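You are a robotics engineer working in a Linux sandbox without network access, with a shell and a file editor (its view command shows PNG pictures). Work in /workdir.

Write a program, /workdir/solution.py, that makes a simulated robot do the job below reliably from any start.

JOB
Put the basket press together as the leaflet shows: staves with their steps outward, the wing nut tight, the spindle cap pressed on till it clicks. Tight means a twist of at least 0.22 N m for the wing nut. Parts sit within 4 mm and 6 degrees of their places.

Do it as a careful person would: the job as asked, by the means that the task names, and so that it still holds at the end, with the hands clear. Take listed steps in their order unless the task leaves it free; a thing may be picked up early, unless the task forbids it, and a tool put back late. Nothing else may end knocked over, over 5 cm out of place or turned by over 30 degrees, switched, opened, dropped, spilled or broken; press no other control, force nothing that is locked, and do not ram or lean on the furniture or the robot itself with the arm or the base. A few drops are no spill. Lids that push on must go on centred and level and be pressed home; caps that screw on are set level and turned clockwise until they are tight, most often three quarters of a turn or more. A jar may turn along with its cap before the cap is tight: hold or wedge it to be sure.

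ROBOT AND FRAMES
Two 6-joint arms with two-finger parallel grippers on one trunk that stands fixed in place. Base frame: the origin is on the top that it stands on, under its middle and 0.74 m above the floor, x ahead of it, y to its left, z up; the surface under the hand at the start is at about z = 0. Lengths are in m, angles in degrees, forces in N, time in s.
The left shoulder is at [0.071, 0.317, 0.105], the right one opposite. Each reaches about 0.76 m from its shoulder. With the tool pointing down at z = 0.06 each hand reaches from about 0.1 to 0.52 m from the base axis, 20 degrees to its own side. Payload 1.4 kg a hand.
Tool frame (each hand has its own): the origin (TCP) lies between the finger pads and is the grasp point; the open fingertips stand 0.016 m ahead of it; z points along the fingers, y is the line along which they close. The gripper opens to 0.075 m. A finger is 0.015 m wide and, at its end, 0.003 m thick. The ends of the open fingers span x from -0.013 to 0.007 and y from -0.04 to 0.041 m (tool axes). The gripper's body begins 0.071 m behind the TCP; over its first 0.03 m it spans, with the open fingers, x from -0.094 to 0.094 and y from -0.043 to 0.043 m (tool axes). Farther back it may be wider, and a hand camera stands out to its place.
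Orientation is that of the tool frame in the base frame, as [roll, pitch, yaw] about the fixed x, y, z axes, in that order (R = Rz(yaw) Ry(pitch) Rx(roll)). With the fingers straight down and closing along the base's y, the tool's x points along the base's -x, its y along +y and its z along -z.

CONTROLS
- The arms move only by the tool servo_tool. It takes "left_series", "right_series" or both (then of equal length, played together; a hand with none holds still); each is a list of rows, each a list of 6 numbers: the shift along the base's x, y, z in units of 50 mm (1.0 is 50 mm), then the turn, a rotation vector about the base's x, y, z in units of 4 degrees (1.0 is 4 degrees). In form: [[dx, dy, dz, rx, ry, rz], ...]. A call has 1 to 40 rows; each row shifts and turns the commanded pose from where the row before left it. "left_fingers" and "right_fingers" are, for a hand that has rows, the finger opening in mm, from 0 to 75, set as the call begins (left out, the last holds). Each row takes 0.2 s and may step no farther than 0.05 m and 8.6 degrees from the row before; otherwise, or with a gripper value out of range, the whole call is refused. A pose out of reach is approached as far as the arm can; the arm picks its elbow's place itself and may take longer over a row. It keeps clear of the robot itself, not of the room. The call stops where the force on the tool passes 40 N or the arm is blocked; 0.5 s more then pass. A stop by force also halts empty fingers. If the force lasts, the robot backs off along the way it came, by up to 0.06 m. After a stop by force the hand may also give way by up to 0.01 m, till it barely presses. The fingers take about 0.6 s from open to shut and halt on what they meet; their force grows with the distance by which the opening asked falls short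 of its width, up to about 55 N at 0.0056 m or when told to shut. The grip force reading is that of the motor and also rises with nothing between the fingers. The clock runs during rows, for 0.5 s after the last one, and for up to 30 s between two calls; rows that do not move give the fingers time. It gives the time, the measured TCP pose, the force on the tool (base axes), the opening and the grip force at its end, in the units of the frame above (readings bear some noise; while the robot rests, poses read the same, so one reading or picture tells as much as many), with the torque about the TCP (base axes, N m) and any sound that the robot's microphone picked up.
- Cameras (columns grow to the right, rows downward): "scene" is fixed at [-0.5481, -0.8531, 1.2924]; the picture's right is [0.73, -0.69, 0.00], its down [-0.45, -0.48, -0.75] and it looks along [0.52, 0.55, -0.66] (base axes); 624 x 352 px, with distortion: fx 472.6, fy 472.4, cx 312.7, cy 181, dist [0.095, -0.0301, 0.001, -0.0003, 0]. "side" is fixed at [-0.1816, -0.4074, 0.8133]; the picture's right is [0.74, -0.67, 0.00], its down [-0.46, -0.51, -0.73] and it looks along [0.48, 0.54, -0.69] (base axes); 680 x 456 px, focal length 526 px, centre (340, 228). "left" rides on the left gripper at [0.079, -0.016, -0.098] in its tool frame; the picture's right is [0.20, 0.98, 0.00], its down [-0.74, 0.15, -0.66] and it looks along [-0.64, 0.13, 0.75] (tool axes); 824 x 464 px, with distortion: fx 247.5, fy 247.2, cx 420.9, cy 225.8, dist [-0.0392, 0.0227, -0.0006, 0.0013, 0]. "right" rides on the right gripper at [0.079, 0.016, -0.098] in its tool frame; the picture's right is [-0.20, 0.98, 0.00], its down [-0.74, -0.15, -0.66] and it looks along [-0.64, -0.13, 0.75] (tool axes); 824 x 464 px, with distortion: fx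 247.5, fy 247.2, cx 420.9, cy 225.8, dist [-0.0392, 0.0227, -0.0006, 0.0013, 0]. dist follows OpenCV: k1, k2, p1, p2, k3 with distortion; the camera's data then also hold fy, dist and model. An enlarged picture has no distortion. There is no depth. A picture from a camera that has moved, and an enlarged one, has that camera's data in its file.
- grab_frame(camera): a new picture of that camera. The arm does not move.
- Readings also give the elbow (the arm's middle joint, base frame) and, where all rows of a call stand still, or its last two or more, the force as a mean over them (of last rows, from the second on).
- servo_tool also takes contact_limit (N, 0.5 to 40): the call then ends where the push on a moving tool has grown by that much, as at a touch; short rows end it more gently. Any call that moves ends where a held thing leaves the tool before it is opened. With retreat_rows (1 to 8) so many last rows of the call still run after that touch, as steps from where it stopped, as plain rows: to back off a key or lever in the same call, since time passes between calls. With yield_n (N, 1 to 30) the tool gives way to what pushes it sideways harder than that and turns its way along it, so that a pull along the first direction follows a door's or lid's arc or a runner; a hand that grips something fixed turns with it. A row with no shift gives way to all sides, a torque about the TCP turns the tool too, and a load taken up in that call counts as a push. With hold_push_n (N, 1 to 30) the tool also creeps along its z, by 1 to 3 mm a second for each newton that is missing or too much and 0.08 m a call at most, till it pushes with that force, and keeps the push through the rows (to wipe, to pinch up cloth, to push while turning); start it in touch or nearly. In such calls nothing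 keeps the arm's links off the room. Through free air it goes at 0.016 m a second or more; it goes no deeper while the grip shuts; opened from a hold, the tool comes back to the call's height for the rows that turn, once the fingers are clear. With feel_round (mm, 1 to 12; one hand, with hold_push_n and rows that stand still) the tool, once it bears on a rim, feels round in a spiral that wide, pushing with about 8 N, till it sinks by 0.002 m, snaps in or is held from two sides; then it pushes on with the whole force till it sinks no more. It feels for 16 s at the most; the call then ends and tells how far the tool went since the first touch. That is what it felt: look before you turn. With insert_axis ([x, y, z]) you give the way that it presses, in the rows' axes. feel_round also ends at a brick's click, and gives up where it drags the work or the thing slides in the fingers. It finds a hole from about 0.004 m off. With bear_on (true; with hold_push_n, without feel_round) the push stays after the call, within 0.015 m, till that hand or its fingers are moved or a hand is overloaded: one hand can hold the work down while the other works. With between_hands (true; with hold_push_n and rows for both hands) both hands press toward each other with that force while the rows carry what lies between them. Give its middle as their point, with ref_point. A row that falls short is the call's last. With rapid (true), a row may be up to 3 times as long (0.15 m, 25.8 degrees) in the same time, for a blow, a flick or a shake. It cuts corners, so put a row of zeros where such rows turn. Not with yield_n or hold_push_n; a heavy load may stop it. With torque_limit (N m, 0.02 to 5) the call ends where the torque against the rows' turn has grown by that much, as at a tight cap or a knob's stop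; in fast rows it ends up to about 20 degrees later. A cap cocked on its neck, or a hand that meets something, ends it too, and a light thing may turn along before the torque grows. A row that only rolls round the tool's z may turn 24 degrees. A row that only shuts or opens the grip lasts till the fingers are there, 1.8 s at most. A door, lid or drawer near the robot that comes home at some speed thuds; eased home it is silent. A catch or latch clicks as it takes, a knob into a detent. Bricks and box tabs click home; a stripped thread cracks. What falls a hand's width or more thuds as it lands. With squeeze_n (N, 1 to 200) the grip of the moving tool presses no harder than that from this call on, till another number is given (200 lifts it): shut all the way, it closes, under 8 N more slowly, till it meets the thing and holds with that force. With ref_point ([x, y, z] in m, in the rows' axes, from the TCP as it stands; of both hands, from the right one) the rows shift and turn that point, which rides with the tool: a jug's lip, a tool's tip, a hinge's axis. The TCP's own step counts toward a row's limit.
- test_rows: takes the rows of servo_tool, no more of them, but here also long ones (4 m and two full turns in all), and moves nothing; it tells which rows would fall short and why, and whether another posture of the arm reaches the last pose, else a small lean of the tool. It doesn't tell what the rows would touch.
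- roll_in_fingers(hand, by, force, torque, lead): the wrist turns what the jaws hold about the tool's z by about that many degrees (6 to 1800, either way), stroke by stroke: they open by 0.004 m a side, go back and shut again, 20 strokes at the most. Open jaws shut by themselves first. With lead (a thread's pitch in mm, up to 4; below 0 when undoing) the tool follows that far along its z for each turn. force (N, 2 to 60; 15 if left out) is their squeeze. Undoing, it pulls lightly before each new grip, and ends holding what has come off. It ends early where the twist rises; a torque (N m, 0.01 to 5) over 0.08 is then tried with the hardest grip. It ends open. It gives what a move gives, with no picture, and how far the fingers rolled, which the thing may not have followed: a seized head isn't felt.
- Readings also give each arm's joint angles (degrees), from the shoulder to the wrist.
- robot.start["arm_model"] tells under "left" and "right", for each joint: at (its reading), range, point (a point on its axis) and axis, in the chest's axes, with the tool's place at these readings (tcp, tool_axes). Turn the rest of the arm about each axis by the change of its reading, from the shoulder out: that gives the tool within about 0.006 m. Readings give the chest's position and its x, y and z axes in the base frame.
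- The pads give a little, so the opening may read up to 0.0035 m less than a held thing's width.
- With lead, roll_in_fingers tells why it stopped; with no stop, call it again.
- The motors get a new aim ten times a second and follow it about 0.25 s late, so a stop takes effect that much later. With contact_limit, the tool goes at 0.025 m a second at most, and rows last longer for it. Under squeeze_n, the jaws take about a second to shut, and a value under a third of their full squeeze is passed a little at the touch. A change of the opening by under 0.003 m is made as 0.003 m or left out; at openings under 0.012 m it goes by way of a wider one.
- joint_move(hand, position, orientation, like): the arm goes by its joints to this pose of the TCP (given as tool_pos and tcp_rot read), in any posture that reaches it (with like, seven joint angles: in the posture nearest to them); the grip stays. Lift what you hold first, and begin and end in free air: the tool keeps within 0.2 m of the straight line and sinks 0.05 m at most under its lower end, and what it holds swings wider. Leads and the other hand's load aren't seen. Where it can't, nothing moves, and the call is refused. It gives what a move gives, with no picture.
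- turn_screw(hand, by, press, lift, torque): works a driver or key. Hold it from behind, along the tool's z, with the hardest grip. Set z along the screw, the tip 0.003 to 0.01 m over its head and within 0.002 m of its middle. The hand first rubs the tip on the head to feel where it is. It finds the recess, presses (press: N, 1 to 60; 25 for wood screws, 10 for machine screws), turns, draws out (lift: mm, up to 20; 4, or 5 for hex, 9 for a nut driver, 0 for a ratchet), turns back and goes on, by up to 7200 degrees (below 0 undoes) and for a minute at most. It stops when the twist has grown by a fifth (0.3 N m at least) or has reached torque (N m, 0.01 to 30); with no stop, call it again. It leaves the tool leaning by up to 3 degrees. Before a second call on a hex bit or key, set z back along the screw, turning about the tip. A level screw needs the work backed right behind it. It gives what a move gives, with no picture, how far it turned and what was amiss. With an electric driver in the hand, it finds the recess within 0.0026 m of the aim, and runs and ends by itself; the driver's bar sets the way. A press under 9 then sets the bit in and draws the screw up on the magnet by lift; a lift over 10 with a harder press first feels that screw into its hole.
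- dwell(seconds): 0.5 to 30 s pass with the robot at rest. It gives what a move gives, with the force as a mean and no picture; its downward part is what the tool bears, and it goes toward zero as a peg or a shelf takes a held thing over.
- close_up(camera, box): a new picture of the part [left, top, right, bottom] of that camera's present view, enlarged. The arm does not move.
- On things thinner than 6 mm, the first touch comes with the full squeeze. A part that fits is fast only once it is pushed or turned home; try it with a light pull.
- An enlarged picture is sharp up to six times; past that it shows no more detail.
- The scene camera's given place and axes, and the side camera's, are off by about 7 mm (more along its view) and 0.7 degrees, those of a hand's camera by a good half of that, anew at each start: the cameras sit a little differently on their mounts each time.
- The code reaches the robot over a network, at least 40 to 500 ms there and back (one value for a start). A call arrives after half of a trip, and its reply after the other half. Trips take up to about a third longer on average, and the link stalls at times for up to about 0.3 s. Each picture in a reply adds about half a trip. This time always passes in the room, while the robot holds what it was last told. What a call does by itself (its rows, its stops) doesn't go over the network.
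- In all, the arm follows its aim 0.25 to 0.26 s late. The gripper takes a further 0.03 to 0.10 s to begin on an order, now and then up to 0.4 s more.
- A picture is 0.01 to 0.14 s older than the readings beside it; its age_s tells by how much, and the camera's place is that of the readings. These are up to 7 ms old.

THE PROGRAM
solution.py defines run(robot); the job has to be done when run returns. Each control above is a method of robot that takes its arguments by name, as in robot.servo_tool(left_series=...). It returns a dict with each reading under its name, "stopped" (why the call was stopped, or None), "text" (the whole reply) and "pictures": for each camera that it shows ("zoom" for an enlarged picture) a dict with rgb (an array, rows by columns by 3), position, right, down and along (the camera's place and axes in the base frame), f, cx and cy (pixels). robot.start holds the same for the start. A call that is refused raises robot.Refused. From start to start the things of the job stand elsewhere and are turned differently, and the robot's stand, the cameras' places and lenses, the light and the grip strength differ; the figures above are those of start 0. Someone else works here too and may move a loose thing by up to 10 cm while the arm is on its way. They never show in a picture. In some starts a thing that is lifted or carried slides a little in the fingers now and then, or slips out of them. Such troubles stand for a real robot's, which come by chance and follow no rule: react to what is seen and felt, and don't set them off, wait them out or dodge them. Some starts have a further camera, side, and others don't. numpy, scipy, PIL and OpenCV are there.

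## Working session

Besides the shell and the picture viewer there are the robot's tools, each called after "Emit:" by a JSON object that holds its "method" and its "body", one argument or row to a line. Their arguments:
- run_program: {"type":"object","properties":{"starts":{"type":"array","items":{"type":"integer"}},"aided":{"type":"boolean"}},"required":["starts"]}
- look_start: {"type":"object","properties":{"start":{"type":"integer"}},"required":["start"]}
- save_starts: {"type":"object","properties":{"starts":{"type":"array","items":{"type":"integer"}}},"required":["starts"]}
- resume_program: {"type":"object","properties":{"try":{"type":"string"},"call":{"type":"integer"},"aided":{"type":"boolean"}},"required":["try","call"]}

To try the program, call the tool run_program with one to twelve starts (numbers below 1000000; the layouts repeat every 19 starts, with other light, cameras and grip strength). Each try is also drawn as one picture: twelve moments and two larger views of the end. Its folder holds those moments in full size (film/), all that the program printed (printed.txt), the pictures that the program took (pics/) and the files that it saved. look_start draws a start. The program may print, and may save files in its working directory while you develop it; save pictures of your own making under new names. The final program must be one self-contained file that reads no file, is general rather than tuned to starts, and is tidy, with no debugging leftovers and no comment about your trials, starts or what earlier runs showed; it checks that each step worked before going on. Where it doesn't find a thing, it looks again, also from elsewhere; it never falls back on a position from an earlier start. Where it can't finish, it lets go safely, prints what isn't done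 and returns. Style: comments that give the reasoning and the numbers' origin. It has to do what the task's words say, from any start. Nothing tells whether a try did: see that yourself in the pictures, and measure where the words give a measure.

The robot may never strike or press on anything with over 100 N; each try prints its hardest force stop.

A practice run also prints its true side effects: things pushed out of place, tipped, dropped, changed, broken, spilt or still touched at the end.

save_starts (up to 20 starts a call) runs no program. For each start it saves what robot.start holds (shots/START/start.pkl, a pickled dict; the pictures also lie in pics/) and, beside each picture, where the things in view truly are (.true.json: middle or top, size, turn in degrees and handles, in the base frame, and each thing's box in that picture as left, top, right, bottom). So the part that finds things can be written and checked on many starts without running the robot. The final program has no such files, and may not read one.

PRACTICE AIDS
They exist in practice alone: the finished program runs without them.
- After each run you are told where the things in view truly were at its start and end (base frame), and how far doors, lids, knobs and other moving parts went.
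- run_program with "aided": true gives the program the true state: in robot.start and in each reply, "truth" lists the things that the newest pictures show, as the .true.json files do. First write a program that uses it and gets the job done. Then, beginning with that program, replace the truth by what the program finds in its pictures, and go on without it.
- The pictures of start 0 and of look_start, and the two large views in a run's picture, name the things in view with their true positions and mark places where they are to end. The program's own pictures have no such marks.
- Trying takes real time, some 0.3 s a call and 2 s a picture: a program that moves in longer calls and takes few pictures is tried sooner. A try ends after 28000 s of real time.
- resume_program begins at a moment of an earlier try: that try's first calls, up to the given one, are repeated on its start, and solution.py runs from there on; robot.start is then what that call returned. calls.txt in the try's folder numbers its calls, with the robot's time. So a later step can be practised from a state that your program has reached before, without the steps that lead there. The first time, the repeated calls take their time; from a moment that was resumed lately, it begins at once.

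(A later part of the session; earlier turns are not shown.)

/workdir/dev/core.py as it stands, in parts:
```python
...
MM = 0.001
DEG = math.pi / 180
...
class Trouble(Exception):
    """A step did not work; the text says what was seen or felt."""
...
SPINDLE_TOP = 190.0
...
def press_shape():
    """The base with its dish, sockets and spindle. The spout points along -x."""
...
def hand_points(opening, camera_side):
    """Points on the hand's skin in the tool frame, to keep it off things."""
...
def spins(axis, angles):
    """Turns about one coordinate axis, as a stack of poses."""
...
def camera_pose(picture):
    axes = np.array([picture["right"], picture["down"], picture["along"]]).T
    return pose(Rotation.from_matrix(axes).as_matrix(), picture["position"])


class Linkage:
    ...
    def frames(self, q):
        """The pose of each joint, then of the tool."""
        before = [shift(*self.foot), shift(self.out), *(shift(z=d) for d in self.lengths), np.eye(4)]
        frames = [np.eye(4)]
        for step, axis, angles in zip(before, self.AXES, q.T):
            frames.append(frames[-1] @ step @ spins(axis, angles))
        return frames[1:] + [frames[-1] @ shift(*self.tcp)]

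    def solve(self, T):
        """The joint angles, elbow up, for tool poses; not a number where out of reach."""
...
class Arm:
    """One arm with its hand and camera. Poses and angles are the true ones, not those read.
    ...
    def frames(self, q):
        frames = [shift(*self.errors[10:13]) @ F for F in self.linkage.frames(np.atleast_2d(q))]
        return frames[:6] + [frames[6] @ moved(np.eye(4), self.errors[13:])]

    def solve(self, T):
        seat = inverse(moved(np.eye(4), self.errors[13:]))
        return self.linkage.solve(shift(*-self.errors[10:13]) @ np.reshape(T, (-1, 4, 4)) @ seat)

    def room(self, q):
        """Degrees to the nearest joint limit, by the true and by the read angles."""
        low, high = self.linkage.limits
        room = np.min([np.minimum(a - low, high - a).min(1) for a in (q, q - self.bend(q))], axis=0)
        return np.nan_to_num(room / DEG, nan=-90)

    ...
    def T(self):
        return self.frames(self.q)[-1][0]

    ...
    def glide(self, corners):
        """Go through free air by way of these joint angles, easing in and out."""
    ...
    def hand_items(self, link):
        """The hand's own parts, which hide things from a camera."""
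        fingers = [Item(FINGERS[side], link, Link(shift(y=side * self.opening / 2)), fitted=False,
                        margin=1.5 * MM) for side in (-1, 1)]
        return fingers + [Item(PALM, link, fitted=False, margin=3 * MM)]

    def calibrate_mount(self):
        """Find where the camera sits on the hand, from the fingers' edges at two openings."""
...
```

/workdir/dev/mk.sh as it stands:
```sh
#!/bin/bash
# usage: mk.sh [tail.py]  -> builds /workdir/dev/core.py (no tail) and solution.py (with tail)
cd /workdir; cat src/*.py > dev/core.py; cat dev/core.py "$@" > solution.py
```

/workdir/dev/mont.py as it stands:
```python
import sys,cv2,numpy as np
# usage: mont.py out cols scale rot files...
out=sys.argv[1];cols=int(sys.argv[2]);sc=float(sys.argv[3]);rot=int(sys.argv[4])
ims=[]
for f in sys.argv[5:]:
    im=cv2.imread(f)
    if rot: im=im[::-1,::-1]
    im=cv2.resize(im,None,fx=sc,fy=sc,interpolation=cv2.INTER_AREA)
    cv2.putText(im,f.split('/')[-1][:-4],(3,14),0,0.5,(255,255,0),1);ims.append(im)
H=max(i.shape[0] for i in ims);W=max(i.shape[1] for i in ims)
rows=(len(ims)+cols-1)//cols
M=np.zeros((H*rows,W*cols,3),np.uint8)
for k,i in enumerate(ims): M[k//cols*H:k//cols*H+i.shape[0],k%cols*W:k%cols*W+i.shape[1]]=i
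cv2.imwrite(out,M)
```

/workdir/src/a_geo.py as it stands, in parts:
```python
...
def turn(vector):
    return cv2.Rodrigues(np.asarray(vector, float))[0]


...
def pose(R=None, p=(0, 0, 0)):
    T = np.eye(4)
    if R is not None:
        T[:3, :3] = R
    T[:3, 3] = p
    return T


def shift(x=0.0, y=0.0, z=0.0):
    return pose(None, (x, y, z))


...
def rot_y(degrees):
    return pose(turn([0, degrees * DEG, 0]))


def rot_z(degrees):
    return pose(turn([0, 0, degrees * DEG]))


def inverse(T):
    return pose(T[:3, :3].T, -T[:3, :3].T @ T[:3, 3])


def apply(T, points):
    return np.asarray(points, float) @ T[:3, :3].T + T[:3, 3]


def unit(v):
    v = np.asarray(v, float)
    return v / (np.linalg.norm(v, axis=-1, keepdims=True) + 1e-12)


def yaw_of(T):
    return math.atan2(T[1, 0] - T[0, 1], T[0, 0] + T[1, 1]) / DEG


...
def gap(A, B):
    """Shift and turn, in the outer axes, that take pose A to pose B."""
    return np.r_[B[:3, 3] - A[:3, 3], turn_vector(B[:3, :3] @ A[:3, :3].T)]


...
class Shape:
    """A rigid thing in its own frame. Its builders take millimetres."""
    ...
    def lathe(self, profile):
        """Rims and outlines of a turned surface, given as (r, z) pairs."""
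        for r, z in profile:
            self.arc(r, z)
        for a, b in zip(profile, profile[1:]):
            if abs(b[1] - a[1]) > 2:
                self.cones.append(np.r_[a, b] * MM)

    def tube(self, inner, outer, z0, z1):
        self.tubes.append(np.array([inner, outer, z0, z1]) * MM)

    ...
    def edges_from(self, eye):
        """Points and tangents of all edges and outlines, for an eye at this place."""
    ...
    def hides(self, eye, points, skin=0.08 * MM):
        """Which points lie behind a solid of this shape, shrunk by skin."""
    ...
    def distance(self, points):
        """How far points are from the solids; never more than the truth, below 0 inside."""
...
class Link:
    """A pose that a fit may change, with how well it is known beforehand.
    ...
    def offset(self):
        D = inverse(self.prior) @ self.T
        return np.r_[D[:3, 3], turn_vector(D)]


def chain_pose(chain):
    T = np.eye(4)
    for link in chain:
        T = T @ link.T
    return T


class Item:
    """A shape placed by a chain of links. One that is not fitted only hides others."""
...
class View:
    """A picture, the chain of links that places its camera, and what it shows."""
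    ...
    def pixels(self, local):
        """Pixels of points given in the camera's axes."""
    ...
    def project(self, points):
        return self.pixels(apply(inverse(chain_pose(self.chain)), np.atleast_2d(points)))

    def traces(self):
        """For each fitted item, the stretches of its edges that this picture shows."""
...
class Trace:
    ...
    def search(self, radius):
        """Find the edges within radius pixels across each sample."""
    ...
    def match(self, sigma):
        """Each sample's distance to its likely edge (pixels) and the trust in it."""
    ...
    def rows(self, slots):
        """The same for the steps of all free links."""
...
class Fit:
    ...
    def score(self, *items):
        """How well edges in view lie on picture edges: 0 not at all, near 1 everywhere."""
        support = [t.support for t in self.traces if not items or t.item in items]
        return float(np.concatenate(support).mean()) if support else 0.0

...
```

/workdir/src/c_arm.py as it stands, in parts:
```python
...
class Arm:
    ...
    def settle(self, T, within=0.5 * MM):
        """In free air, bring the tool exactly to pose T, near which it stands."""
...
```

View /workdir/pics/m.png

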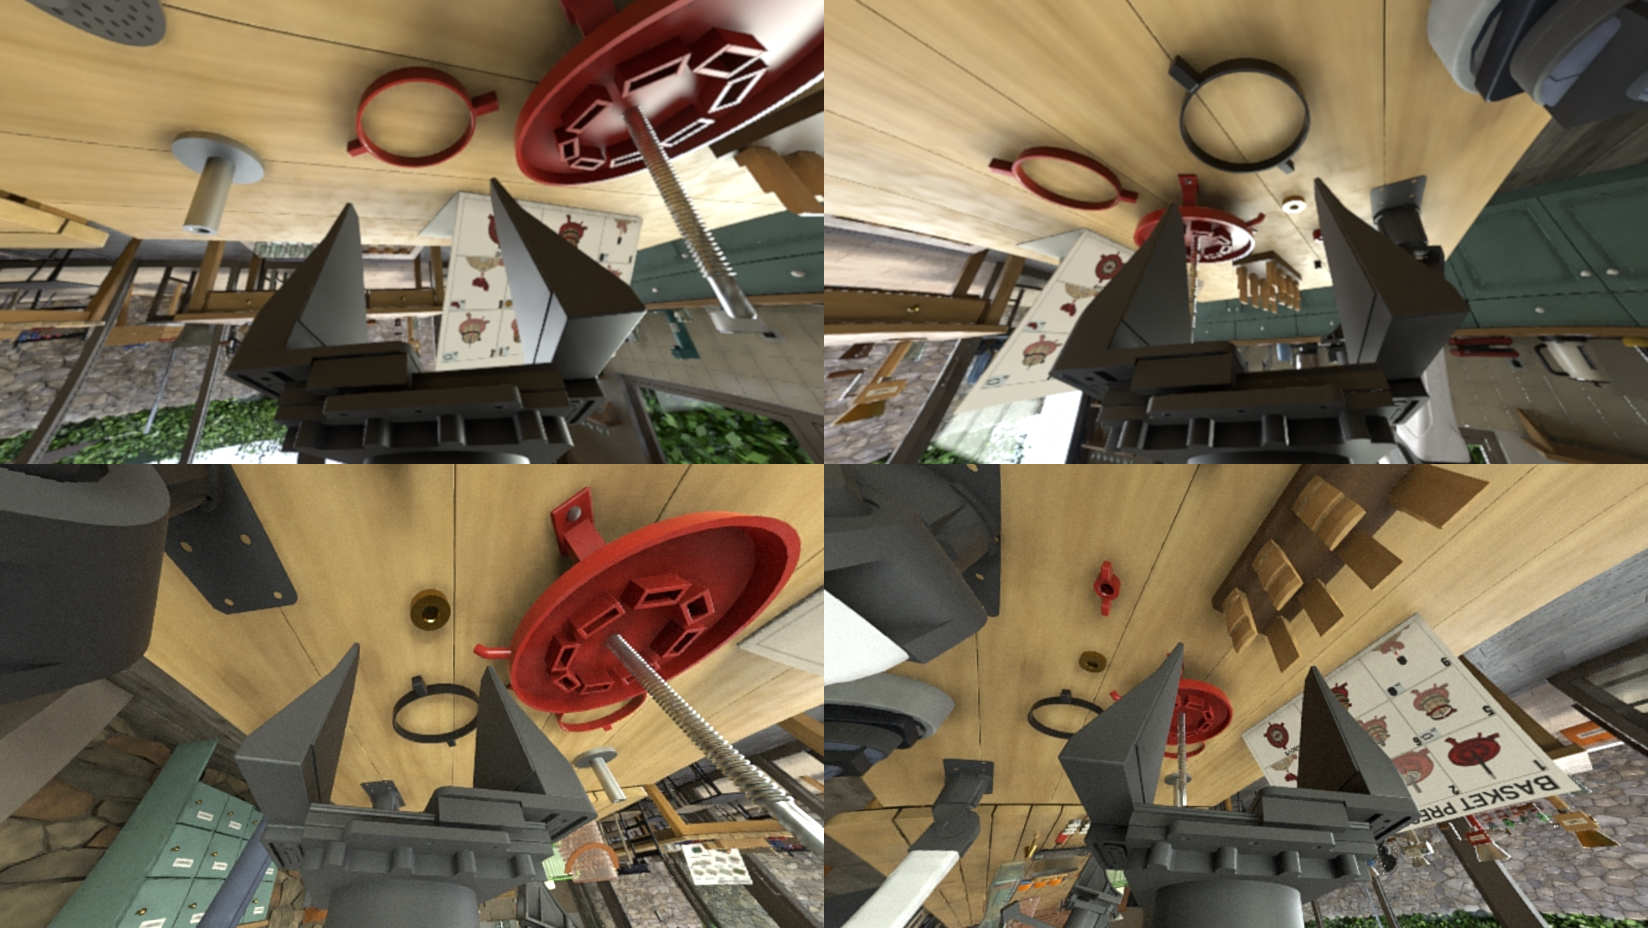

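```bash
cd /workdir/src; cat >> a_geo.py <<'EOF'


def edge_maps(view, blur):
    """How much of an edge there is at each pixel, for eight directions of its normal."""
    gx, gy = (cv2.Sobel(view.image, cv2.CV_32F, *order) / 8 for order in ((1, 0), (0, 1)))
    maps = []
    for angle in np.arange(8) * math.pi / 8:
        c, s = math.cos(angle), math.sin(angle)
        across, along = (np.sqrt((g ** 2).mean(2)) for g in (gx * c + gy * s, gy * c - gx * s))
        over = np.maximum(across - 2 * along - 0.005, 0)
        maps.append(cv2.GaussianBlur(cv2.dilate(over / (over + 0.03), np.ones((2, 2))), (0, 0), blur))
    return np.array(maps)


def sweep(view, maps, shape, T, offsets, free):
    """How well a shape's edges meet the picture's, at pose T shifted by each offset.

    Only pixels that are marked free count; a place where most edges are not, scores 0.
    """
    camera = chain_pose(view.chain)
    eye = apply(inverse(T), camera[:3, 3])
    points, tangents = shape.edges_from(eye)
    pick = np.random.default_rng(0).permutation(len(points))[:400]
    pick = pick[~shape.hides(eye, points[pick])][:140]
    local = apply(inverse(camera) @ T, points[pick])
    along = view.pixels(local + MM * tangents[pick] @ (inverse(camera) @ T)[:3, :3].T) - view.pixels(local)
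    direction = np.round(np.arctan2(along[:, 0], -along[:, 1]) * 8 / math.pi).astype(int) % 8
    shifted = (local + (offsets @ camera[:3, :3])[:, None]).astype(np.float32)
    at = np.round(view.pixels(shifted.reshape(-1, 3))).reshape(len(offsets), -1, 2)
    u, v = np.clip(at, 0, view.size - 1).astype(int).transpose(2, 0, 1)
    counts = free[v, u] & (u == at[..., 0]) & (v == at[..., 1])
    return (maps[direction, v, u] * counts).sum(1) / np.maximum(counts.sum(1), 0.7 * len(pick))
EOF
cat > d_scene.py <<'EOF'


# ---------------------------------------------------------------------------
# The table: what stands on it, and ways for the arms between these things.
# ---------------------------------------------------------------------------

class Thing:
    """Something on the table. Its pose is None while it is not known."""

    def __init__(self, name, shape, T=None, period=0):
        self.name, self.shape, self.T = name, shape, T
        self.period = period    # degrees after which it looks the same; 0 if it is round
        corners = np.vstack([shape.corners] + [[(-r, -r, z0), (r, r, z1)] for _, r, z0, z1 in shape.tubes])
        self.low, self.high = corners.min(0), corners.max(0)

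    def frame(self, T=None, margin=0.0):
        """The corners of a box around it."""
        box = np.array(np.meshgrid(*zip(self.low - margin, self.high + margin))).reshape(3, -1).T
        return apply(self.T if T is None else T, box)

    def middle(self):
        return apply(self.T, (self.low + self.high) / 2)


def grid(x, y, pitch):
    """Points of the table top, in rows."""
    u, v = np.meshgrid(np.arange(*x, pitch), np.arange(*y, pitch), indexing="ij")
    return np.stack([u, v, 0 * u], axis=-1)


class Scene:
    # Clearances beyond this are all alike.
    PLENTY = 0.03

    def __init__(self, robot):
        self.robot = robot
        self.random = np.random.default_rng(0)
        self.left, self.right = self.arms = Arm(robot, "left"), Arm(robot, "right")
        stand, mast = Shape(), Shape()
        stand.tube(0, 42, 0, 110)
        stand.box((-36, 36), (-100, 100), (0, 6), False)
        mast.tube(0, 50, 0, 900)
        self.stands = [Thing("arm stand", stand, shift(*arm.linkage.foot[:2])) for arm in self.arms]
        self.things = self.stands + [Thing("mast", mast, np.eye(4))]
        # The hands stay above this height while anything on the table is unaccounted for.
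        self.floor = 0.0

    def other(self, arm):
        return self.left if arm is self.right else self.right

    def placed(self, *but):
        return [thing for thing in self.things if thing.T is not None and thing not in but]

    def clearance(self, arm, q, opening=None, skip=(), load=None):
        """For each set of joint angles, the least distance from the arm to anything.

        A load is a thing with its pose in the tool frame; by default, what the hand holds.
        """
        q, load = np.atleast_2d(q), load or arm.held
        skin = hand_points(arm.opening if opening is None else opening, np.sign(arm.mount[1, 3]))
        if load:
            skin = np.vstack([skin, apply(load[1], load[0].shape.corners[::4])])
        tool = arm.frames(q)[-1]
        balls, radii = arm.balls(q)
        points = np.concatenate([skin @ tool[:, :3, :3].transpose(0, 2, 1) + tool[:, None, :3, 3],
                                 balls[:, 3:13]], axis=1)
        padding = np.r_[np.zeros(len(skin)), radii[3:13]]
        least = np.minimum((points[..., 2] - padding).min(1) - self.floor, self.PLENTY)
        for thing in self.placed(*skip, load and load[0]):
            reach = np.linalg.norm(thing.high - thing.low) / 2 + self.PLENTY
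            close = np.flatnonzero((np.linalg.norm(balls[:, 3:] - thing.middle(), axis=2)
                                    - radii[3:]).min(1) < reach + (0.15 if load else 0.02))
            local = apply(inverse(thing.T), points[close])
            outside = np.maximum(thing.low - local, local - thing.high).max(2)
            row, column = np.nonzero(outside - padding < self.PLENTY)
            np.minimum.at(least, close[row], thing.shape.distance(local[row, column]) - padding[column])
        others, sizes = self.other(arm).balls(self.other(arm).q)
        apart = np.linalg.norm(balls[:, :, None] - others, axis=3) - radii[:, None] - sizes
        folded = np.linalg.norm(balls[:, 13:, None] - balls[:, None, :5], axis=3) - radii[13:, None] - radii[:5]
        # The robot's own guard steps in early between the arms; the balls are roomy within one.
        return np.minimum(least, np.minimum(apart.min((1, 2)) - 0.01, folded.min((1, 2)) + 0.01))

    def route(self, arm, goal):
        """Joint angles by way of which the arm gets to the goal without touching anything."""
        ends = np.array([arm.q, goal])
        at_ends = self.clearance(arm, ends)

        def is_free(a, b):
            path = np.linspace(a, b, 3 + int(np.abs(b - a).max() / (2 * DEG)))
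            # Underway the arm strays by up to a centimetre; near either end it goes slowly.
            needed = np.minimum((at_ends - 3 * MM + 0.03 * cdist(path, ends)).min(1), 0.018)
            return (self.clearance(arm, path) >= needed).all()

        if is_free(*ends):
            return ends[1:]
        for scatter in (0.2, 0.35, 0.5):
            share = self.random.choice([0, 0, 0.3, 0.5, 0.7, 1, 1], (240, 1))
            nodes = ends[0] + share * (ends[1] - ends[0]) + self.random.normal(0, scatter, (240, 6))
            nodes = nodes[arm.room(nodes) > 2]
            nodes = np.vstack([ends, nodes[self.clearance(arm, nodes) > 0.022]])
            lengths = cdist(nodes, nodes) + 0.2
            for _ in range(120):
                before = shortest_path(lengths, indices=1, return_predecessors=True)[1]
                if before[0] < 0:
                    break
                way = [0]
                while way[-1] != 1:
                    way.append(before[way[-1]])
                blocked = next(((a, b) for a, b in zip(way, way[1:]) if not is_free(nodes[a], nodes[b])), None)
                if not blocked:
                    return nodes[way[1:]]
                lengths[blocked] = lengths[blocked[::-1]] = 0
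        raise Trouble(f"the {arm.hand} arm finds no free way")

    def travel(self, arm, goal):
        stopped = arm.glide(self.route(arm, goal))
        if stopped:
            raise Trouble(f"the {arm.hand} arm was stopped on its way: {stopped}")

    def viewpoints(self, arm, target, distances, heights=(35, 88), count=12000, most=250):
        """Free postures that show the target clear of the fingers, from these distances and
        heights (degrees over the table)."""
        draw = lambda *limits: self.random.uniform(*limits, count)
        rays = spins(2, draw(0, 2 * math.pi)) @ spins(1, (90 + draw(*heights)) * DEG)
        # The fingers fill the picture's middle, so the target goes 14 to 30 degrees above that.
        cameras = rays @ spins(2, draw(0, 2 * math.pi)) @ spins(1, draw(-25, 25) * DEG) \
            @ spins(0, draw(-30, -20) * DEG)
        cameras[:, :3, 3] = target - rays[:, :3, 2] * draw(*distances)[:, None]
        q = arm.solve(cameras @ inverse(arm.mount))
        q = q[(arm.room(q) > 3) & (np.abs(q[:, 4]) < 50 * DEG)][:most]
        return q[self.clearance(arm, q) > 0.022]

    def view(self, arm, picture, hand=None, fitted=(), hidden=()):
        """A hand's picture with the items to fit, and all else that may stand in front of them."""
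        hand = hand or Link(arm.T)
        others = [Item(thing.shape, Link(thing.T), fitted=False, margin=1.5 * MM)
                  for thing in self.placed(*hidden)]
        return View(picture, [hand, Link(arm.mount)], [*fitted, *arm.hand_items(hand), *others])
EOF
cat > e_find.py <<'EOF'


# ---------------------------------------------------------------------------
# Finding the press, and calibrating the arms on it.
# ---------------------------------------------------------------------------

# The part of the table that the arms can work on.
TABLE_X, TABLE_Y = (0.04, 0.66), (-0.46, 0.68)


def free_pixels(view):
    """Which pixels the items that only hide (the hand, things already found) leave open."""
    camera = chain_pose(view.chain)
    free = np.ones(view.size[::-1], np.uint8)
    for item in view.items:
        local = apply(inverse(camera) @ chain_pose(item.chain), item.shape.corners)
        local = local[local[:, 2] > 0.005]
        if not item.fitted and item.chain[0] is view.chain[0] and len(local) > 2:
            cv2.fillConvexPoly(free, cv2.convexHull(view.pixels(local).astype(np.int32)), 0)
    return cv2.erode(free, np.ones((5, 5))) > 0


def peaks(scores, count, apart):
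    """Indices of the highest local maxima of a 2-d array."""
    top = (scores == cv2.dilate(scores, np.ones((apart, apart)))) & (scores > 0)
    return np.argwhere(top)[np.argsort(-scores[top])[:count]]


def locate_dish(pictures):
    """Roughly where the press stands: the one red disc of 18 cm, in any of these pictures."""
    pitch = 5 * MM
    spots = grid(TABLE_X, TABLE_Y, pitch) + (0, 0, 0.045)
    red = np.zeros(spots.shape[:2], np.float32)
    for picture in pictures:
        view = View(picture, [Link(camera_pose(picture))])
        at = view.project(spots.reshape(-1, 3)).reshape(*red.shape, 2).astype(np.float32)
        colour = cv2.remap(view.image, at, None, cv2.INTER_LINEAR)
        # Log of red over green: 0.1 to 0.35 on the wood, over 0.7 on the red paint.
        red = np.maximum(red, colour[..., 0] - colour[..., 1] > 0.55)
    disc = cv2.getStructuringElement(cv2.MORPH_ELLIPSE, (37, 37)).astype(np.float32)
    filled = cv2.filter2D(red, -1, disc / disc.sum(), borderType=cv2.BORDER_CONSTANT)
    filled = cv2.GaussianBlur(filled, (0, 0), 2)
    best = np.unravel_index(filled.argmax(), filled.shape)
    return spots[best][:2] if filled[best] > 0.5 else None


def sight_press(scene, arm, doubt):
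    """Find the press in the hand's picture, up to doubt (metres) off, and tell the tool's pose.

    While the arms have no sighting at all, the press's own turn is found as well.
    """
    press, first = scene.press, not (scene.left.sightings or scene.right.sightings)
    hand = Link(arm.T, (doubt / MM,) * 3 + (doubt / 0.15 / DEG,) * 3)
    base = Link(press.T)
    item = Item(press.shape, base)
    view = scene.view(arm, arm.picture(press.frame(margin=doubt - 0.02)), hand, [item], [press])
    if first:
        item.shape = Shape()
        item.shape.lathe([(90, 35.2), (90, 50), (85.8, 50)])
        item.shape.cones, item.shape.tubes = press.shape.cones, press.shape.tubes
    scale = view.f * MM / np.linalg.norm(press.T[:3, 3] - (arm.T @ arm.mount)[:3, 3])
    offsets = grid((-doubt, doubt), (-doubt, doubt), 1.5 * MM)
    scores = sweep(view, edge_maps(view, 1.5 * scale), item.shape, press.T, offsets.reshape(-1, 3),
                   free_pixels(view)).reshape(offsets.shape[:2])
    # An unknown lean of the hand shows as a turn of the picture about the line of sight.
    middle = apply(press.T, (0, 0, 0.05))
    sight = unit(middle - (arm.T @ arm.mount)[:3, 3])
    turns = [shift(*middle) @ pose(turn(sight * a * DEG)) @ shift(*-middle)
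             for a in ((0,) if len(arm.sightings) > 2 else (-4, 0, 4))]
    starts = [shift(*-offsets[i, j]) @ twist @ arm.T for i, j in peaks(scores, 2, 5) for twist in turns]
    fit = best_fit([view], hand, starts, (5, 3, 2, 1, 0.5, 0.3))
    if first:
        maps, free, yaws = edge_maps(view, scale), free_pixels(view), np.arange(0, 360, 1.5)
        item.shape = press.shape
        scores = np.array([sweep(view, maps, press.shape, press.T @ rot_z(yaw), np.zeros((1, 3)), free)
                           for yaw in yaws])
        fit = best_fit([view], base, [press.T @ rot_z(yaws[i]) for i, _ in peaks(scores, 10, 5)],
                       (2, 1, 0.5, 0.3))
    if fit.score() < 0.42 or fit.seen() < 800:
        return None
    if first:
        # The press stands where this sighting puts it, taking the fingers' reading for true.
        press.T = shift(*(arm.T - hand.T)[:2, 3]) @ base.T
        return press.T @ inverse(base.T) @ hand.T
    return hand.T


def calibrate(scene, arm):
    """Look at the press from postures as unlike as can be, until the arm's errors are known."""
    choices = scene.viewpoints(arm, apply(scene.press.T, (0, 0, 0.06)), (0.2, 0.34), (35, 75))
    taken, mounted = [], False
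    for _ in range(14):
        # Each step goes a moderate way, so that the last sightings still tell where to look.
        novelty = cdist(choices, taken).min(1) if taken else 0
        taken.append(choices[np.argmax(novelty - 0.4 * np.linalg.norm(choices - arm.q, axis=1))])
        scene.travel(arm, taken[-1])
        mounted = mounted or arm.calibrate_mount()
        seen = sight_press(scene, arm, 0.045 if len(arm.sightings) < 2 else 0.02) if mounted else None
        if seen is not None:
            arm.learn(seen)
        if len(arm.sightings) == 8:
            return
    raise Trouble(f"the {arm.hand} camera does not make out the press")
EOF
cat > ../dev/dbg.py <<'EOF'


# ===== dev harness =====
import pickle, time, os
np.set_printoptions(precision=2, suppress=True, linewidth=170)
def show(d): return np.r_[d[:3]/MM, d[3:]/DEG]
class Log:
    def __init__(s, robot, n=0):
        s.r=robot; s.start=robot.start; s.Refused=robot.Refused; s.n=n; s.t=0
    def __getattr__(s, name):
        if name.startswith('__'): raise AttributeError(name)
        def f(**k):
            r=getattr(s.r,name)(**k); s.n+=1; s.t=r.get('time_s',s.t); s.last=r
            if r.get('stopped'): print(f'  [{s.n}] stopped:',r['stopped'])
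            for line in r['text'].split('\n'):
                if not line.startswith(('left_','right_','time_s','chest','left joints','right joints')) and name not in('grab_frame','close_up','test_rows') and line.strip() and 'truth' not in line: print(f'  [{s.n}] text:',line[:300])
            return r
        return f
def draw(view, fit=None):
    im=view.picture['rgb'][:,:,::-1].copy()
    for t in view.traces():
        t.search(4); t.match(max(.8,.3*t.scale()))
        for u,s in zip(t.at,t.support): cv2.circle(im,tuple(int(x) for x in u*16),12,(0,255,0) if s>.2 else(255,0,255),-1,cv2.LINE_AA,4)
    return im
NO=[0]
def snap(view,label):
    im=draw(view); cv2.putText(im,label,(5,18),0,.55,(0,255,255),2); NO[0]+=1
    cv2.imwrite(f'v{NO[0]:03d}.jpg',im,[cv2.IMWRITE_JPEG_QUALITY,88])
_best=best_fit
def best_fit(views,link,starts,widths,*items):
    f=_best(views,link,starts,widths,*items)
    for v in views: snap(v,f'{LOG.n} score {f.score(*items):.2f} seen {f.seen(*items):.0f}')
    return f
def truth(robot):
    th={}
    for t in robot.start['truth']: th.setdefault(t['name'],[]).append(t)
    return th
EOF
cat > ../dev/e6.py <<'EOF'
def run(robot):
    global LOG
    LOG=robot=Log(robot);t0=time.time()
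    scene=Scene(robot);scene.floor=0.115
    at=locate_dish([p for k,p in robot.start['pictures'].items() if k in('scene','side')]);print('dish',at)
    scene.press=Thing('press',press_shape(),shift(*at));keep=Shape();keep.box((150,400),(-400,400),(0,300),False)
    scene.things+=[scene.press,Thing('keep',keep,shift(*at))]
    for arm in scene.arms:
        q=arm.q;r=arm.T[:3,3]-arm.linkage.foot;az=math.atan2(r[1],r[0])/DEG
        arm.line(shift(*arm.T[:2,3],0.19)@rot_z(az)@rot_y(180-25)@rot_z(q[5]/DEG),stride=.02)
    learn=Arm.learn
    def l2(arm,T):
        b=show(gap(arm.T,T));learn(arm,T);print(arm.hand,LOG.n,np.degrees(arm.q).round(),'before',b,'after',show(gap(arm.T,T)))
    Arm.learn=l2
    for arm in scene.arms:
        m0=arm.mount;calibrate(scene,arm);print('mount',show(gap(m0,arm.mount)),'\nerr',arm.errors[:10]/DEG,arm.errors[10:16]/MM,arm.errors[16:]/DEG)
        print('mean read-true',np.mean([arm.linkage.frames(r[None])[-1][0][:3,3]-T[:3,3] for r,T in arm.sightings],0)/MM)
        q=arm.q.copy();q[0]=(30 if arm.hand=='left' else 0)*DEG;q[1:]=np.array([-20,80,85,0,0])*DEG;scene.travel(arm,q)
    print('press',scene.press.T[:3,3]/MM,yaw_of(scene.press.T),'time',LOG.t,time.time()-t0)
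EOF
cd /workdir; dev/mk.sh dev/dbg.py dev/e6.py; cat > dev/t2.py <<'EOF'
from core import *
import pickle,time
for s in range(19):
    if s==13: continue
    st=pickle.load(open(f'/workdir/shots/{s}/start.pkl','rb'));P=st['pictures']
    print(s,locate_dish([P['scene']]),locate_dish([P['scene'],P['side']]))
class R: start=st
sc=Scene(R);sc.floor=.115;sc.press=Thing('press',press_shape(),shift(.35,.15));sc.things.append(sc.press)
for a in sc.arms:
    t=time.time();v=sc.viewpoints(a,np.array([.35,.15,.06]),(.2,.34),(35,75));print(len(v),time.time()-t,np.degrees(v).min(0).round(),np.degrees(v).max(0).round())
    C=a.frames(v)[-1]@a.mount;print(np.array([View(a.lens,[Link(c)]).project([.35,.15,.06])[0] for c in C[:5]]).round())
EOF
python dev/t2.py
```

```text
0 [0.35  0.165] [0.34  0.155]
1 [0.335 0.11 ] [0.345 0.135]
2 [0.36 0.14] [0.36  0.145]
3 [0.315 0.095] [0.325 0.105]
4 [0.355 0.095] [0.355 0.095]
5 [0.35  0.155] [0.355 0.16 ]
6 [0.355 0.145] [0.355 0.155]
7 [0.34  0.125] [0.345 0.145]
8 [0.36 0.15] [0.355 0.145]
9 [0.345 0.145] [0.345 0.15 ]
10 [0.385 0.135] [0.35  0.145]
11 [0.36 0.16] [0.355 0.155]
12 None [0.35 0.14]
14 [0.365 0.16 ] [0.36  0.155]
15 None [0.355 0.15 ]
16 [0.355 0.145] [0.36  0.155]
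17 None [0.355 0.155]
18 None [0.36  0.145]
122 0.15569138526916504 [ -90.  -60.   56.   41.  -49. -115.] [ 31.  22. 121.  99.  44. 112.]
[[473. 100.]
 [458. 122.]
 [535.  92.]
 [503.  95.]
 [373.  95.]]
127 0.13404417037963867 [  22.  -23.   11.   -6.  -47. -115.] [ 79.  56. 130.  99.  38. 113.]
[[459. 117.]
 [430. 101.]
 [466.  91.]
 [428. 108.]
 [351. 113.]]
```

```bash
cd /workdir; cat >> src/e_find.py <<'EOF'


def park(scene, arm, bearing=0):
    """Draw the arm back over its stand, with the hand high and looking out over the table."""
    scene.travel(arm, np.array([bearing, -25, 80, 88, 0, 0]) * DEG)


def find_press(scene):
    """Raise both hands, find the press, and calibrate each arm on it."""
    for arm in scene.arms:
        out = arm.T[:3, 3] - arm.linkage.foot
        arm.line(shift(*arm.T[:2, 3], 0.24) @ rot_z(math.atan2(out[1], out[0]) / DEG) @ rot_y(140)
                 @ rot_z(arm.q[5] / DEG), stride=0.02)
    # Nothing of the kit stands higher than the spindle.
    scene.floor = SPINDLE_TOP * MM
    pictures = [p for name, p in scene.robot.start["pictures"].items() if name in ("scene", "side")]
    for bearings in ((-20, 40), (20, 10), (-45, -10)):
        for arm, bearing in zip(scene.arms, bearings):
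            park(scene, arm, bearing)
            pictures.append(arm.picture())
        place = locate_dish(pictures)
        if place is not None:
            break
    else:
        raise Trouble("the press is nowhere to be seen")
    scene.press = Thing("press", press_shape(), shift(*place))
    # Until the rest is found, the hands stay over the staves' tops and near the press's far rim.
    beyond = Shape()
    beyond.box((150, 400), (-500, 500), (0, 300), False)
    scene.beyond = Thing("unknown ground", beyond, shift(*place))
    scene.things += [scene.press, scene.beyond]
    scene.floor = 0.11
    for arm in scene.arms:
        park(scene, scene.other(arm), 10 * np.sign(scene.other(arm).linkage.foot[1]))
        calibrate(scene, arm)
EOF
cat > dev/e6.py <<'EOF'
def run(robot):
    global LOG
    LOG=robot=Log(robot);t0=time.time()
    scene=Scene(robot)
    learn=Arm.learn
    def l2(arm,T):
        b=show(gap(arm.T,T));learn(arm,T);print(arm.hand,LOG.n,np.degrees(arm.q).round(),'before',b,'after',show(gap(arm.T,T)))
    Arm.learn=l2;m0=[a.mount for a in scene.arms]
    find_press(scene)
    for arm,m in zip(scene.arms,m0):
        print('mount',show(gap(m,arm.mount)),'\nerr',arm.errors[:10]/DEG,arm.errors[10:16]/MM,arm.errors[16:]/DEG)
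        print('mean read-true',np.mean([arm.linkage.frames(r[None])[-1][0][:3,3]-T[:3,3] for r,T in arm.sightings],0)/MM)
    print('press',scene.press.T[:3,3]/MM,yaw_of(scene.press.T),'time',LOG.t,time.time()-t0)
    save(scene,'cal')
EOF
cat >> dev/dbg.py <<'EOF'
def _enc(o):
    return o
def save(scene,name):
    import copyreg,io
    class P(pickle.Pickler):
        def persistent_id(s,o):
            if o is scene.robot: return 'robot'
            if isinstance(o,type) and globals().get(o.__name__) is o: return 'cls:'+o.__name__
    P(open(f'state_{name}_{LOG.n}.pkl','wb')).dump(scene);print('saved',name,LOG.n)
def load(path,robot):
    class U(pickle.Unpickler):
        def persistent_load(s,k): return robot if k=='robot' else globals()[k[4:]]
    return U(open(path,'rb')).load()
EOF
dev/mk.sh dev/dbg.py dev/e6.py
```

```text
(no output)
```

Emit:
{"method": "run_program", "body": {
  "starts": [0],
  "aided": true
}}

```text
start 0: the program ran to its end; ended at 129 s after 52 calls; force stops 0; side effects: none; picture: runs/009_start0/film.png
truly, at the start (base frame, m): drain plate middle [0.245, -0.156, 0.011], turned -74.0 degrees; beech stave middle [0.415, 0.46, 0.053], turned 80.0 degrees; beech stave middle [0.405, 0.399, 0.053], turned 80.0 degrees; beech stave middle [0.394, 0.337, 0.053], turned 80.0 degrees; beech stave middle [0.384, 0.276, 0.053], turned 80.0 degrees; beech stave middle [0.491, 0.447, 0.053], turned -100.0 degrees; beech stave middle [0.48, 0.386, 0.053], turned -100.0 degrees; beech stave middle [0.47, 0.325, 0.053], turned -100.0 degrees; beech stave middle [0.46, 0.264, 0.053], turned -100.0 degrees; wide hoop middle [0.225, 0.007, 0.007], turned -78.0 degrees; narrow hoop middle [0.404, -0.023, 0.007],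 turned -82.0 degrees; press plate middle [0.478, -0.221, 0.044], turned -120.0 degrees; thrust collar middle [0.322, 0.299, 0.005], turned -67.0 degrees; wing nut middle [0.24, 0.42, 0.013], turned -96.0 degrees; spindle cap middle [0.337, 0.44, 0.011], turned -69.0 degrees; tea light middle [0.41, -0.59, 0.028], turned 114.0 degrees
truly, at the end (base frame, m): drain plate middle [0.245, -0.156, 0.011], turned -74.0 degrees; beech stave middle [0.415, 0.46, 0.053], turned 80.0 degrees; beech stave middle [0.405, 0.399, 0.053], turned 80.0 degrees; beech stave middle [0.394, 0.337, 0.053], turned 80.0 degrees; beech stave middle [0.384, 0.276, 0.053], turned 80.0 degrees; beech stave middle [0.491, 0.447, 0.053], turned -100.0 degrees; beech stave middle [0.48, 0.386, 0.053], turned -100.0 degrees; beech stave middle [0.47, 0.325, 0.053], turned -100.0 degrees; beech stave middle [0.46, 0.264, 0.053], turned -100.0 degrees; wide hoop middle [0.225, 0.007, 0.007], turned -78.0 degrees; narrow hoop middle [0.404, -0.023, 0.007], turned -82.0 degrees; press plate middle [0.478, -0.221, 0.044], turned -120.0 degrees; thrust collar middle [0.322, 0.299, 0.005], turned -67.0 degrees; wing nut middle [0.24, 0.42, 0.013], turned -96.0 degrees; spindle cap middle [0.337, 0.44, 0.011], turned -69.0 degrees; stave holder middle [0.437, 0.362, 0.01], turned -100.0 degrees
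  5.58] after [-0.   -0.01 -0.    0.   -0.    0.01]
left 15 [ -12.  -52.  132.   49.   -5. -109.] before [-6.85  1.32 -0.5   0.46  0.24 -0.56] after [-0.04 -0.02 -0.    0.03 -0.   -0.1 ]
left 17 [ 27.   2.  98.  88.  40. -83.] before [ 3.31  0.08  0.54  0.57  0.53 -0.59] after [ 0.13  0.02  0.38  0.03  0.03 -0.07]
left 19 [-45.  -9.  67.  90. -27. -84.] before [ 0.71 -1.94 -1.29  0.67  0.67  0.15] after [-0.46 -0.28 -0.15  0.25  0.16  0.08]
left 21 [-74.   1.  89.  94. -48.   2.] before [-0.17  0.35 -2.81  0.31  0.07  0.58] after [-0.08 -0.02 -1.65  0.13 -0.09  0.4 ]
left 23 [-78.   2.  93.  95. -39. 105.] before [-0.12 -0.15 -2.99  0.45  0.14  0.45] after [-0.01 -0.09 -1.89  0.23 -0.05  0.31]
left 25 [ 10. -49. 121.  57.  42. 103.] before [ 0.37  0.8   1.33 -0.18 -0.09 -0.27] after [ 0.12  0.51  0.37 -0.08 -0.03 -0.11]
left 27 [-50. -62. 120.  73. -12. 100.] before [ 1.01 -1.36  0.95 -0.73  0.11 -0.54] after [ 0.78 -0.92  0.42 -0.55  0.14 -0.45]
right 38 [ 70.  34.  35.  77.  19. -83.] before [ 21.39   6.73 -16.86  -6.37   0.3    8.35] after [ 0.01 -0.    0.   -0.    0.    0.01]
right 40 [  47.   15.   72.   68.  -35. -108.] before [ 3.7   4.55 -4.59 -2.65  1.37  0.08] after [-0.04  0.04  0.06 -0.05 -0.02 -0.08]
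right 42 [  78.    5.   77.   65.   21. -114.] before [ 2.58 -0.39 -2.13 -0.24  0.02 -0.14] after [ 0.65  0.12 -0.15 -0.03 -0.01 -0.08]
right 44 [ 72.   3.  80.  54.  25. -53.] before [ 0.18 -1.71  0.58 -0.04  0.25  0.19] after [-0.11 -0.28  0.34 -0.02  0.11  0.11]
right 46 [76. 39. 22. 98. 43.  0.] before [ 1.6  -2.41 -1.07 -0.23  0.19 -0.27] after [ 0.79 -0.34 -0.35 -0.01 -0.   -0.18]
right 48 [68. 40. 32. 89. 38. 87.] before [ 0.43 -0.15 -1.13 -0.12 -0.2  -0.24] after [ 0.24  0.08 -0.58 -0.01 -0.05 -0.12]
right 50 [ 28.  -0. 114.   4. -39. 102.] before [-2.78  1.42  2.19 -0.1  -0.05  0.54] after [-0.58  0.59  0.31 -0.16 -0.06  0.33]
right 52 [ 74.  -9.  95.  57.  27. 105.] before [-1.09 -0.56 -0.81 -0.03 -0.01  0.08] after [-0.77 -0.33 -0.4  -0.02 -0.03  0.05]
mount [-0.44  1.16  4.93  0.14  0.04  0.73] 
err [ 4.28 -1.9  -1.08 -4.22 -1.18 -0.3   8.84  4.51  1.15  0.25] [-19.62 -14.29   3.51   1.37  -0.26  -1.06] [-0.34 -0.04  0.01]
mean read-true [ 2.    1.41 -9.15]
mount [-2.37 -0.62 -2.38  0.06 -0.36  0.45] 
err [ 3.95  0.28  0.99  3.6  -1.23 -4.8  -0.07 -1.44  0.45  2.04] [57.88 -6.16 -2.45  0.09  0.15  2.41] [-0.07  0.19 -0.02]
mean read-true [-25.13  -3.58  17.33]
press [358.82 161.66   0.  ] 4.5 time 128.5 103.76931858062744
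saved cal 52
```

```bash
cd /workdir; ls runs/009_start0 | tr '\n' ' '; python dev/mont.py pics/m.png 3 0.7 0 runs/009_start0/v0{03,04,05,07,08,09,10,11,14,18,20,21}.jpg
```

```text
calls.txt film film.png pics printed.txt solution.py state_cal_52.pkl v001.jpg v002.jpg v003.jpg v004.jpg v005.jpg v006.jpg v007.jpg v008.jpg v009.jpg v010.jpg v011.jpg v012.jpg v013.jpg v014.jpg v015.jpg v016.jpg v017.jpg v018.jpg v019.jpg v020.jpg v021.jpg v022.jpg v023.jpg 
```

View /workdir/pics/m.png

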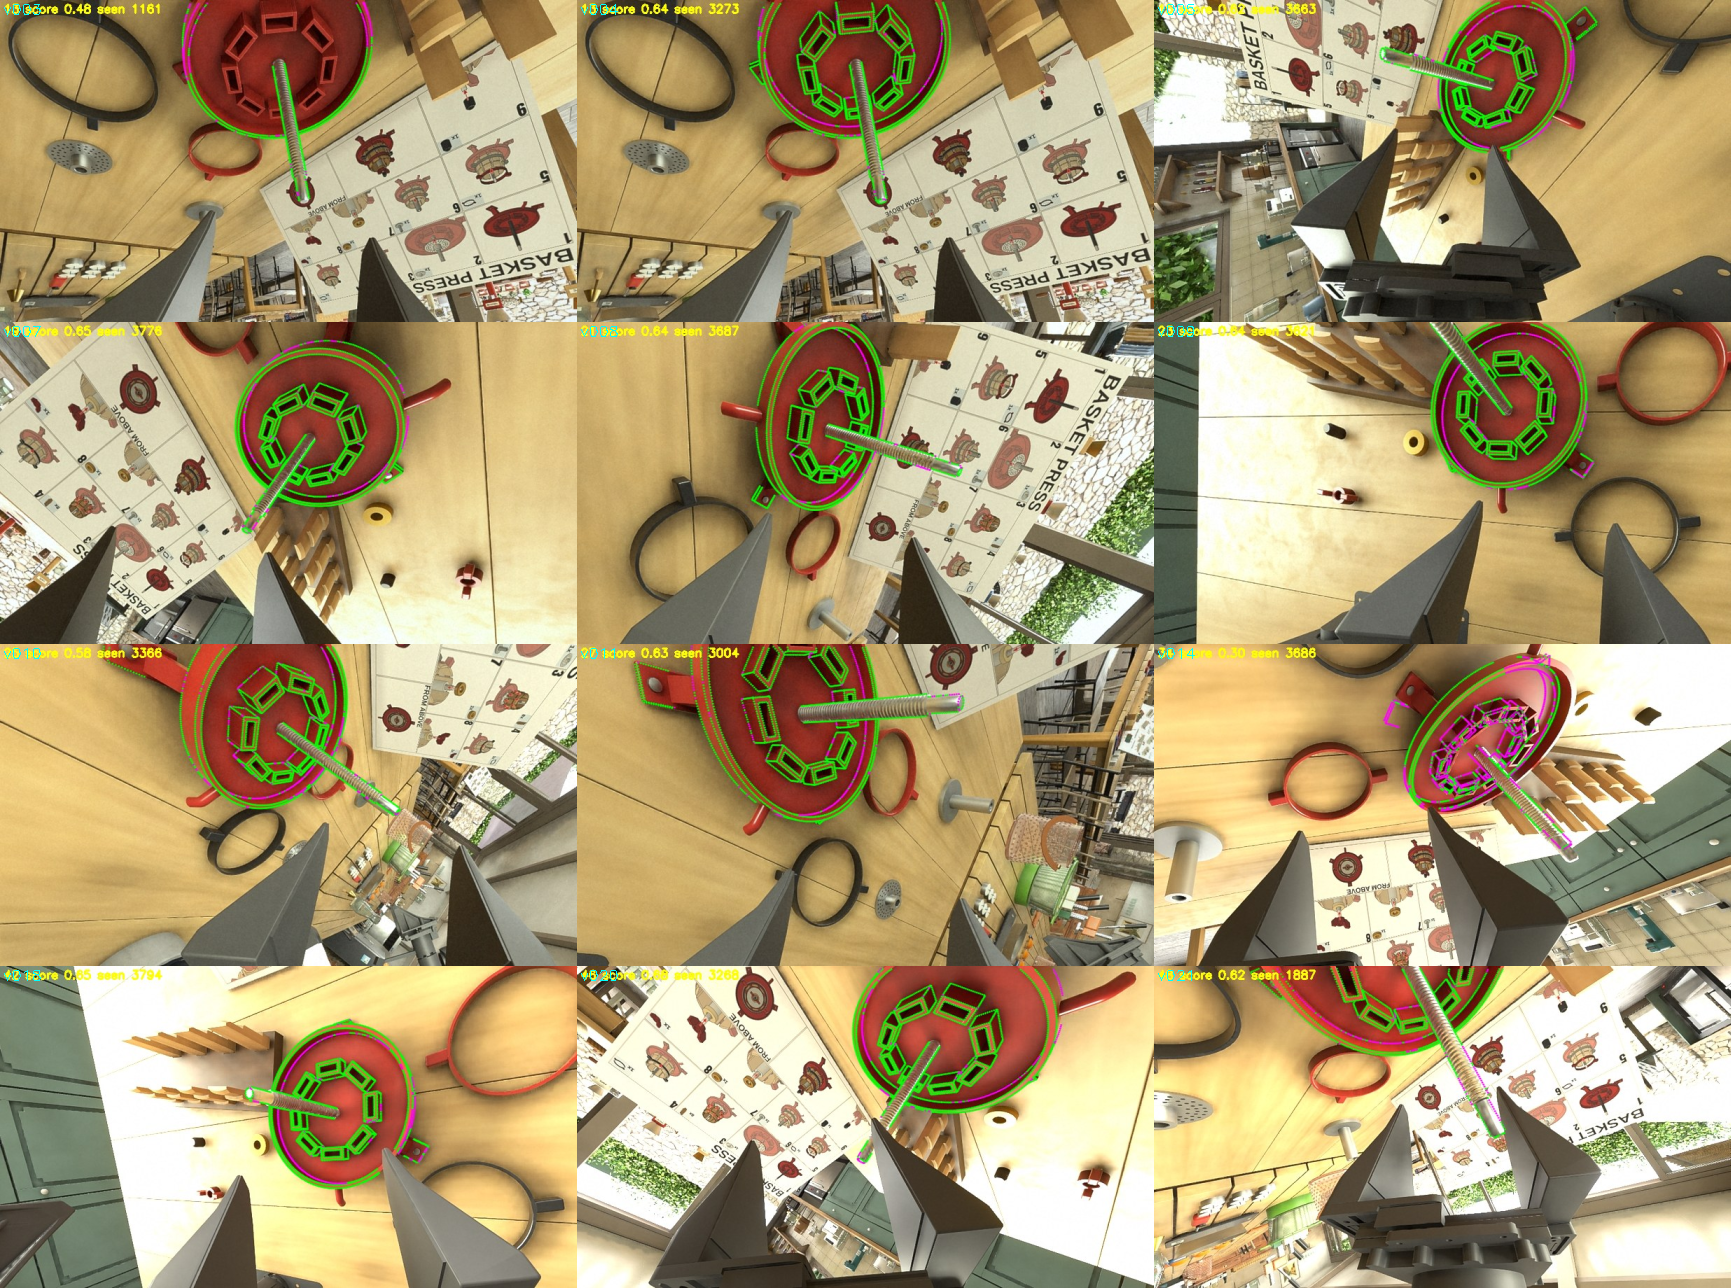

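```bash
cd /workdir; cat > dev/e7.py <<'EOF'
def run(robot):
    global LOG
    LOG=robot=Log(robot,52);t0=time.time()
    scene=load('/workdir/runs/009_start0/state_cal_52.pkl',robot)
    D=[]
    for arm in scene.arms[::-1]:
        park(scene, scene.other(arm), 10 * np.sign(scene.other(arm).linkage.foot[1]))
        ch=scene.viewpoints(arm, apply(scene.press.T, (0, 0, 0.06)), (0.19, 0.4), (30, 80),most=500)
        for k in range(24):
            q=ch[scene.random.integers(len(ch))];q0=arm.q;scene.travel(arm,q)
            if k%2: arm.settle(arm.frames(q)[-1][0])
            T=sight_press(scene,arm,0.012)
            if T is not None: D.append((arm.hand,arm.reading,T,q0,k%2,arm.reply[arm.hand+'_force'],q));arm.learn(T)
    pickle.dump(D,open('D.pkl','wb'));print(len(D),time.time()-t0)
EOF
dev/mk.sh dev/dbg.py dev/e7.py
```

```text
(no output)
```

Emit:
{"method": "resume_program", "body": {
  "try": "009_start0",
  "call": 52,
  "aided": true
}}

```text
start 0: the program ran to its end; ended at 693 s after 191 calls; force stops 0; side effects: none; picture: runs/010_start0/film.png
truly, at the start (base frame, m): drain plate middle [0.245, -0.156, 0.011], turned -74.0 degrees; beech stave middle [0.415, 0.46, 0.053], turned 80.0 degrees; beech stave middle [0.405, 0.399, 0.053], turned 80.0 degrees; beech stave middle [0.394, 0.337, 0.053], turned 80.0 degrees; beech stave middle [0.384, 0.276, 0.053], turned 80.0 degrees; beech stave middle [0.491, 0.447, 0.053], turned -100.0 degrees; beech stave middle [0.48, 0.386, 0.053], turned -100.0 degrees; beech stave middle [0.47, 0.325, 0.053], turned -100.0 degrees; beech stave middle [0.46, 0.264, 0.053], turned -100.0 degrees; wide hoop middle [0.225, 0.007, 0.007], turned -78.0 degrees; narrow hoop middle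 [0.404, -0.023, 0.007], turned -82.0 degrees; press plate middle [0.478, -0.221, 0.044], turned -120.0 degrees; thrust collar middle [0.322, 0.299, 0.005], turned -67.0 degrees; wing nut middle [0.24, 0.42, 0.013], turned -96.0 degrees; spindle cap middle [0.337, 0.44, 0.011], turned -69.0 degrees; tea light middle [0.41, -0.59, 0.028], turned 114.0 degrees
truly, at the end (base frame, m): drain plate middle [0.245, -0.156, 0.011], turned -74.0 degrees; beech stave middle [0.415, 0.46, 0.053], turned 80.0 degrees; beech stave middle [0.405, 0.399, 0.053], turned 80.0 degrees; beech stave middle [0.394, 0.337, 0.053], turned 80.0 degrees; beech stave middle [0.384, 0.276, 0.053], turned 80.0 degrees; beech stave middle [0.491, 0.447, 0.053], turned -100.0 degrees; beech stave middle [0.48, 0.386, 0.053], turned -100.0 degrees; beech stave middle [0.47, 0.325, 0.053], turned -100.0 degrees; beech stave middle [0.46, 0.264, 0.053], turned -100.0 degrees; wide hoop middle [0.225, 0.007, 0.007], turned -78.0 degrees; narrow hoop middle [0.404, -0.023, 0.007], turned -82.0 degrees; press plate middle [0.478, -0.221, 0.044], turned -120.0 degrees; thrust collar middle [0.322, 0.299, 0.005], turned -67.0 degrees; wing nut middle [0.24, 0.42, 0.013], turned -96.0 degrees; spindle cap middle [0.337, 0.44, 0.011], turned -69.0 degrees; stave holder middle [0.437, 0.362, 0.01], turned -100.0 degrees
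48 330.12498140335083
```

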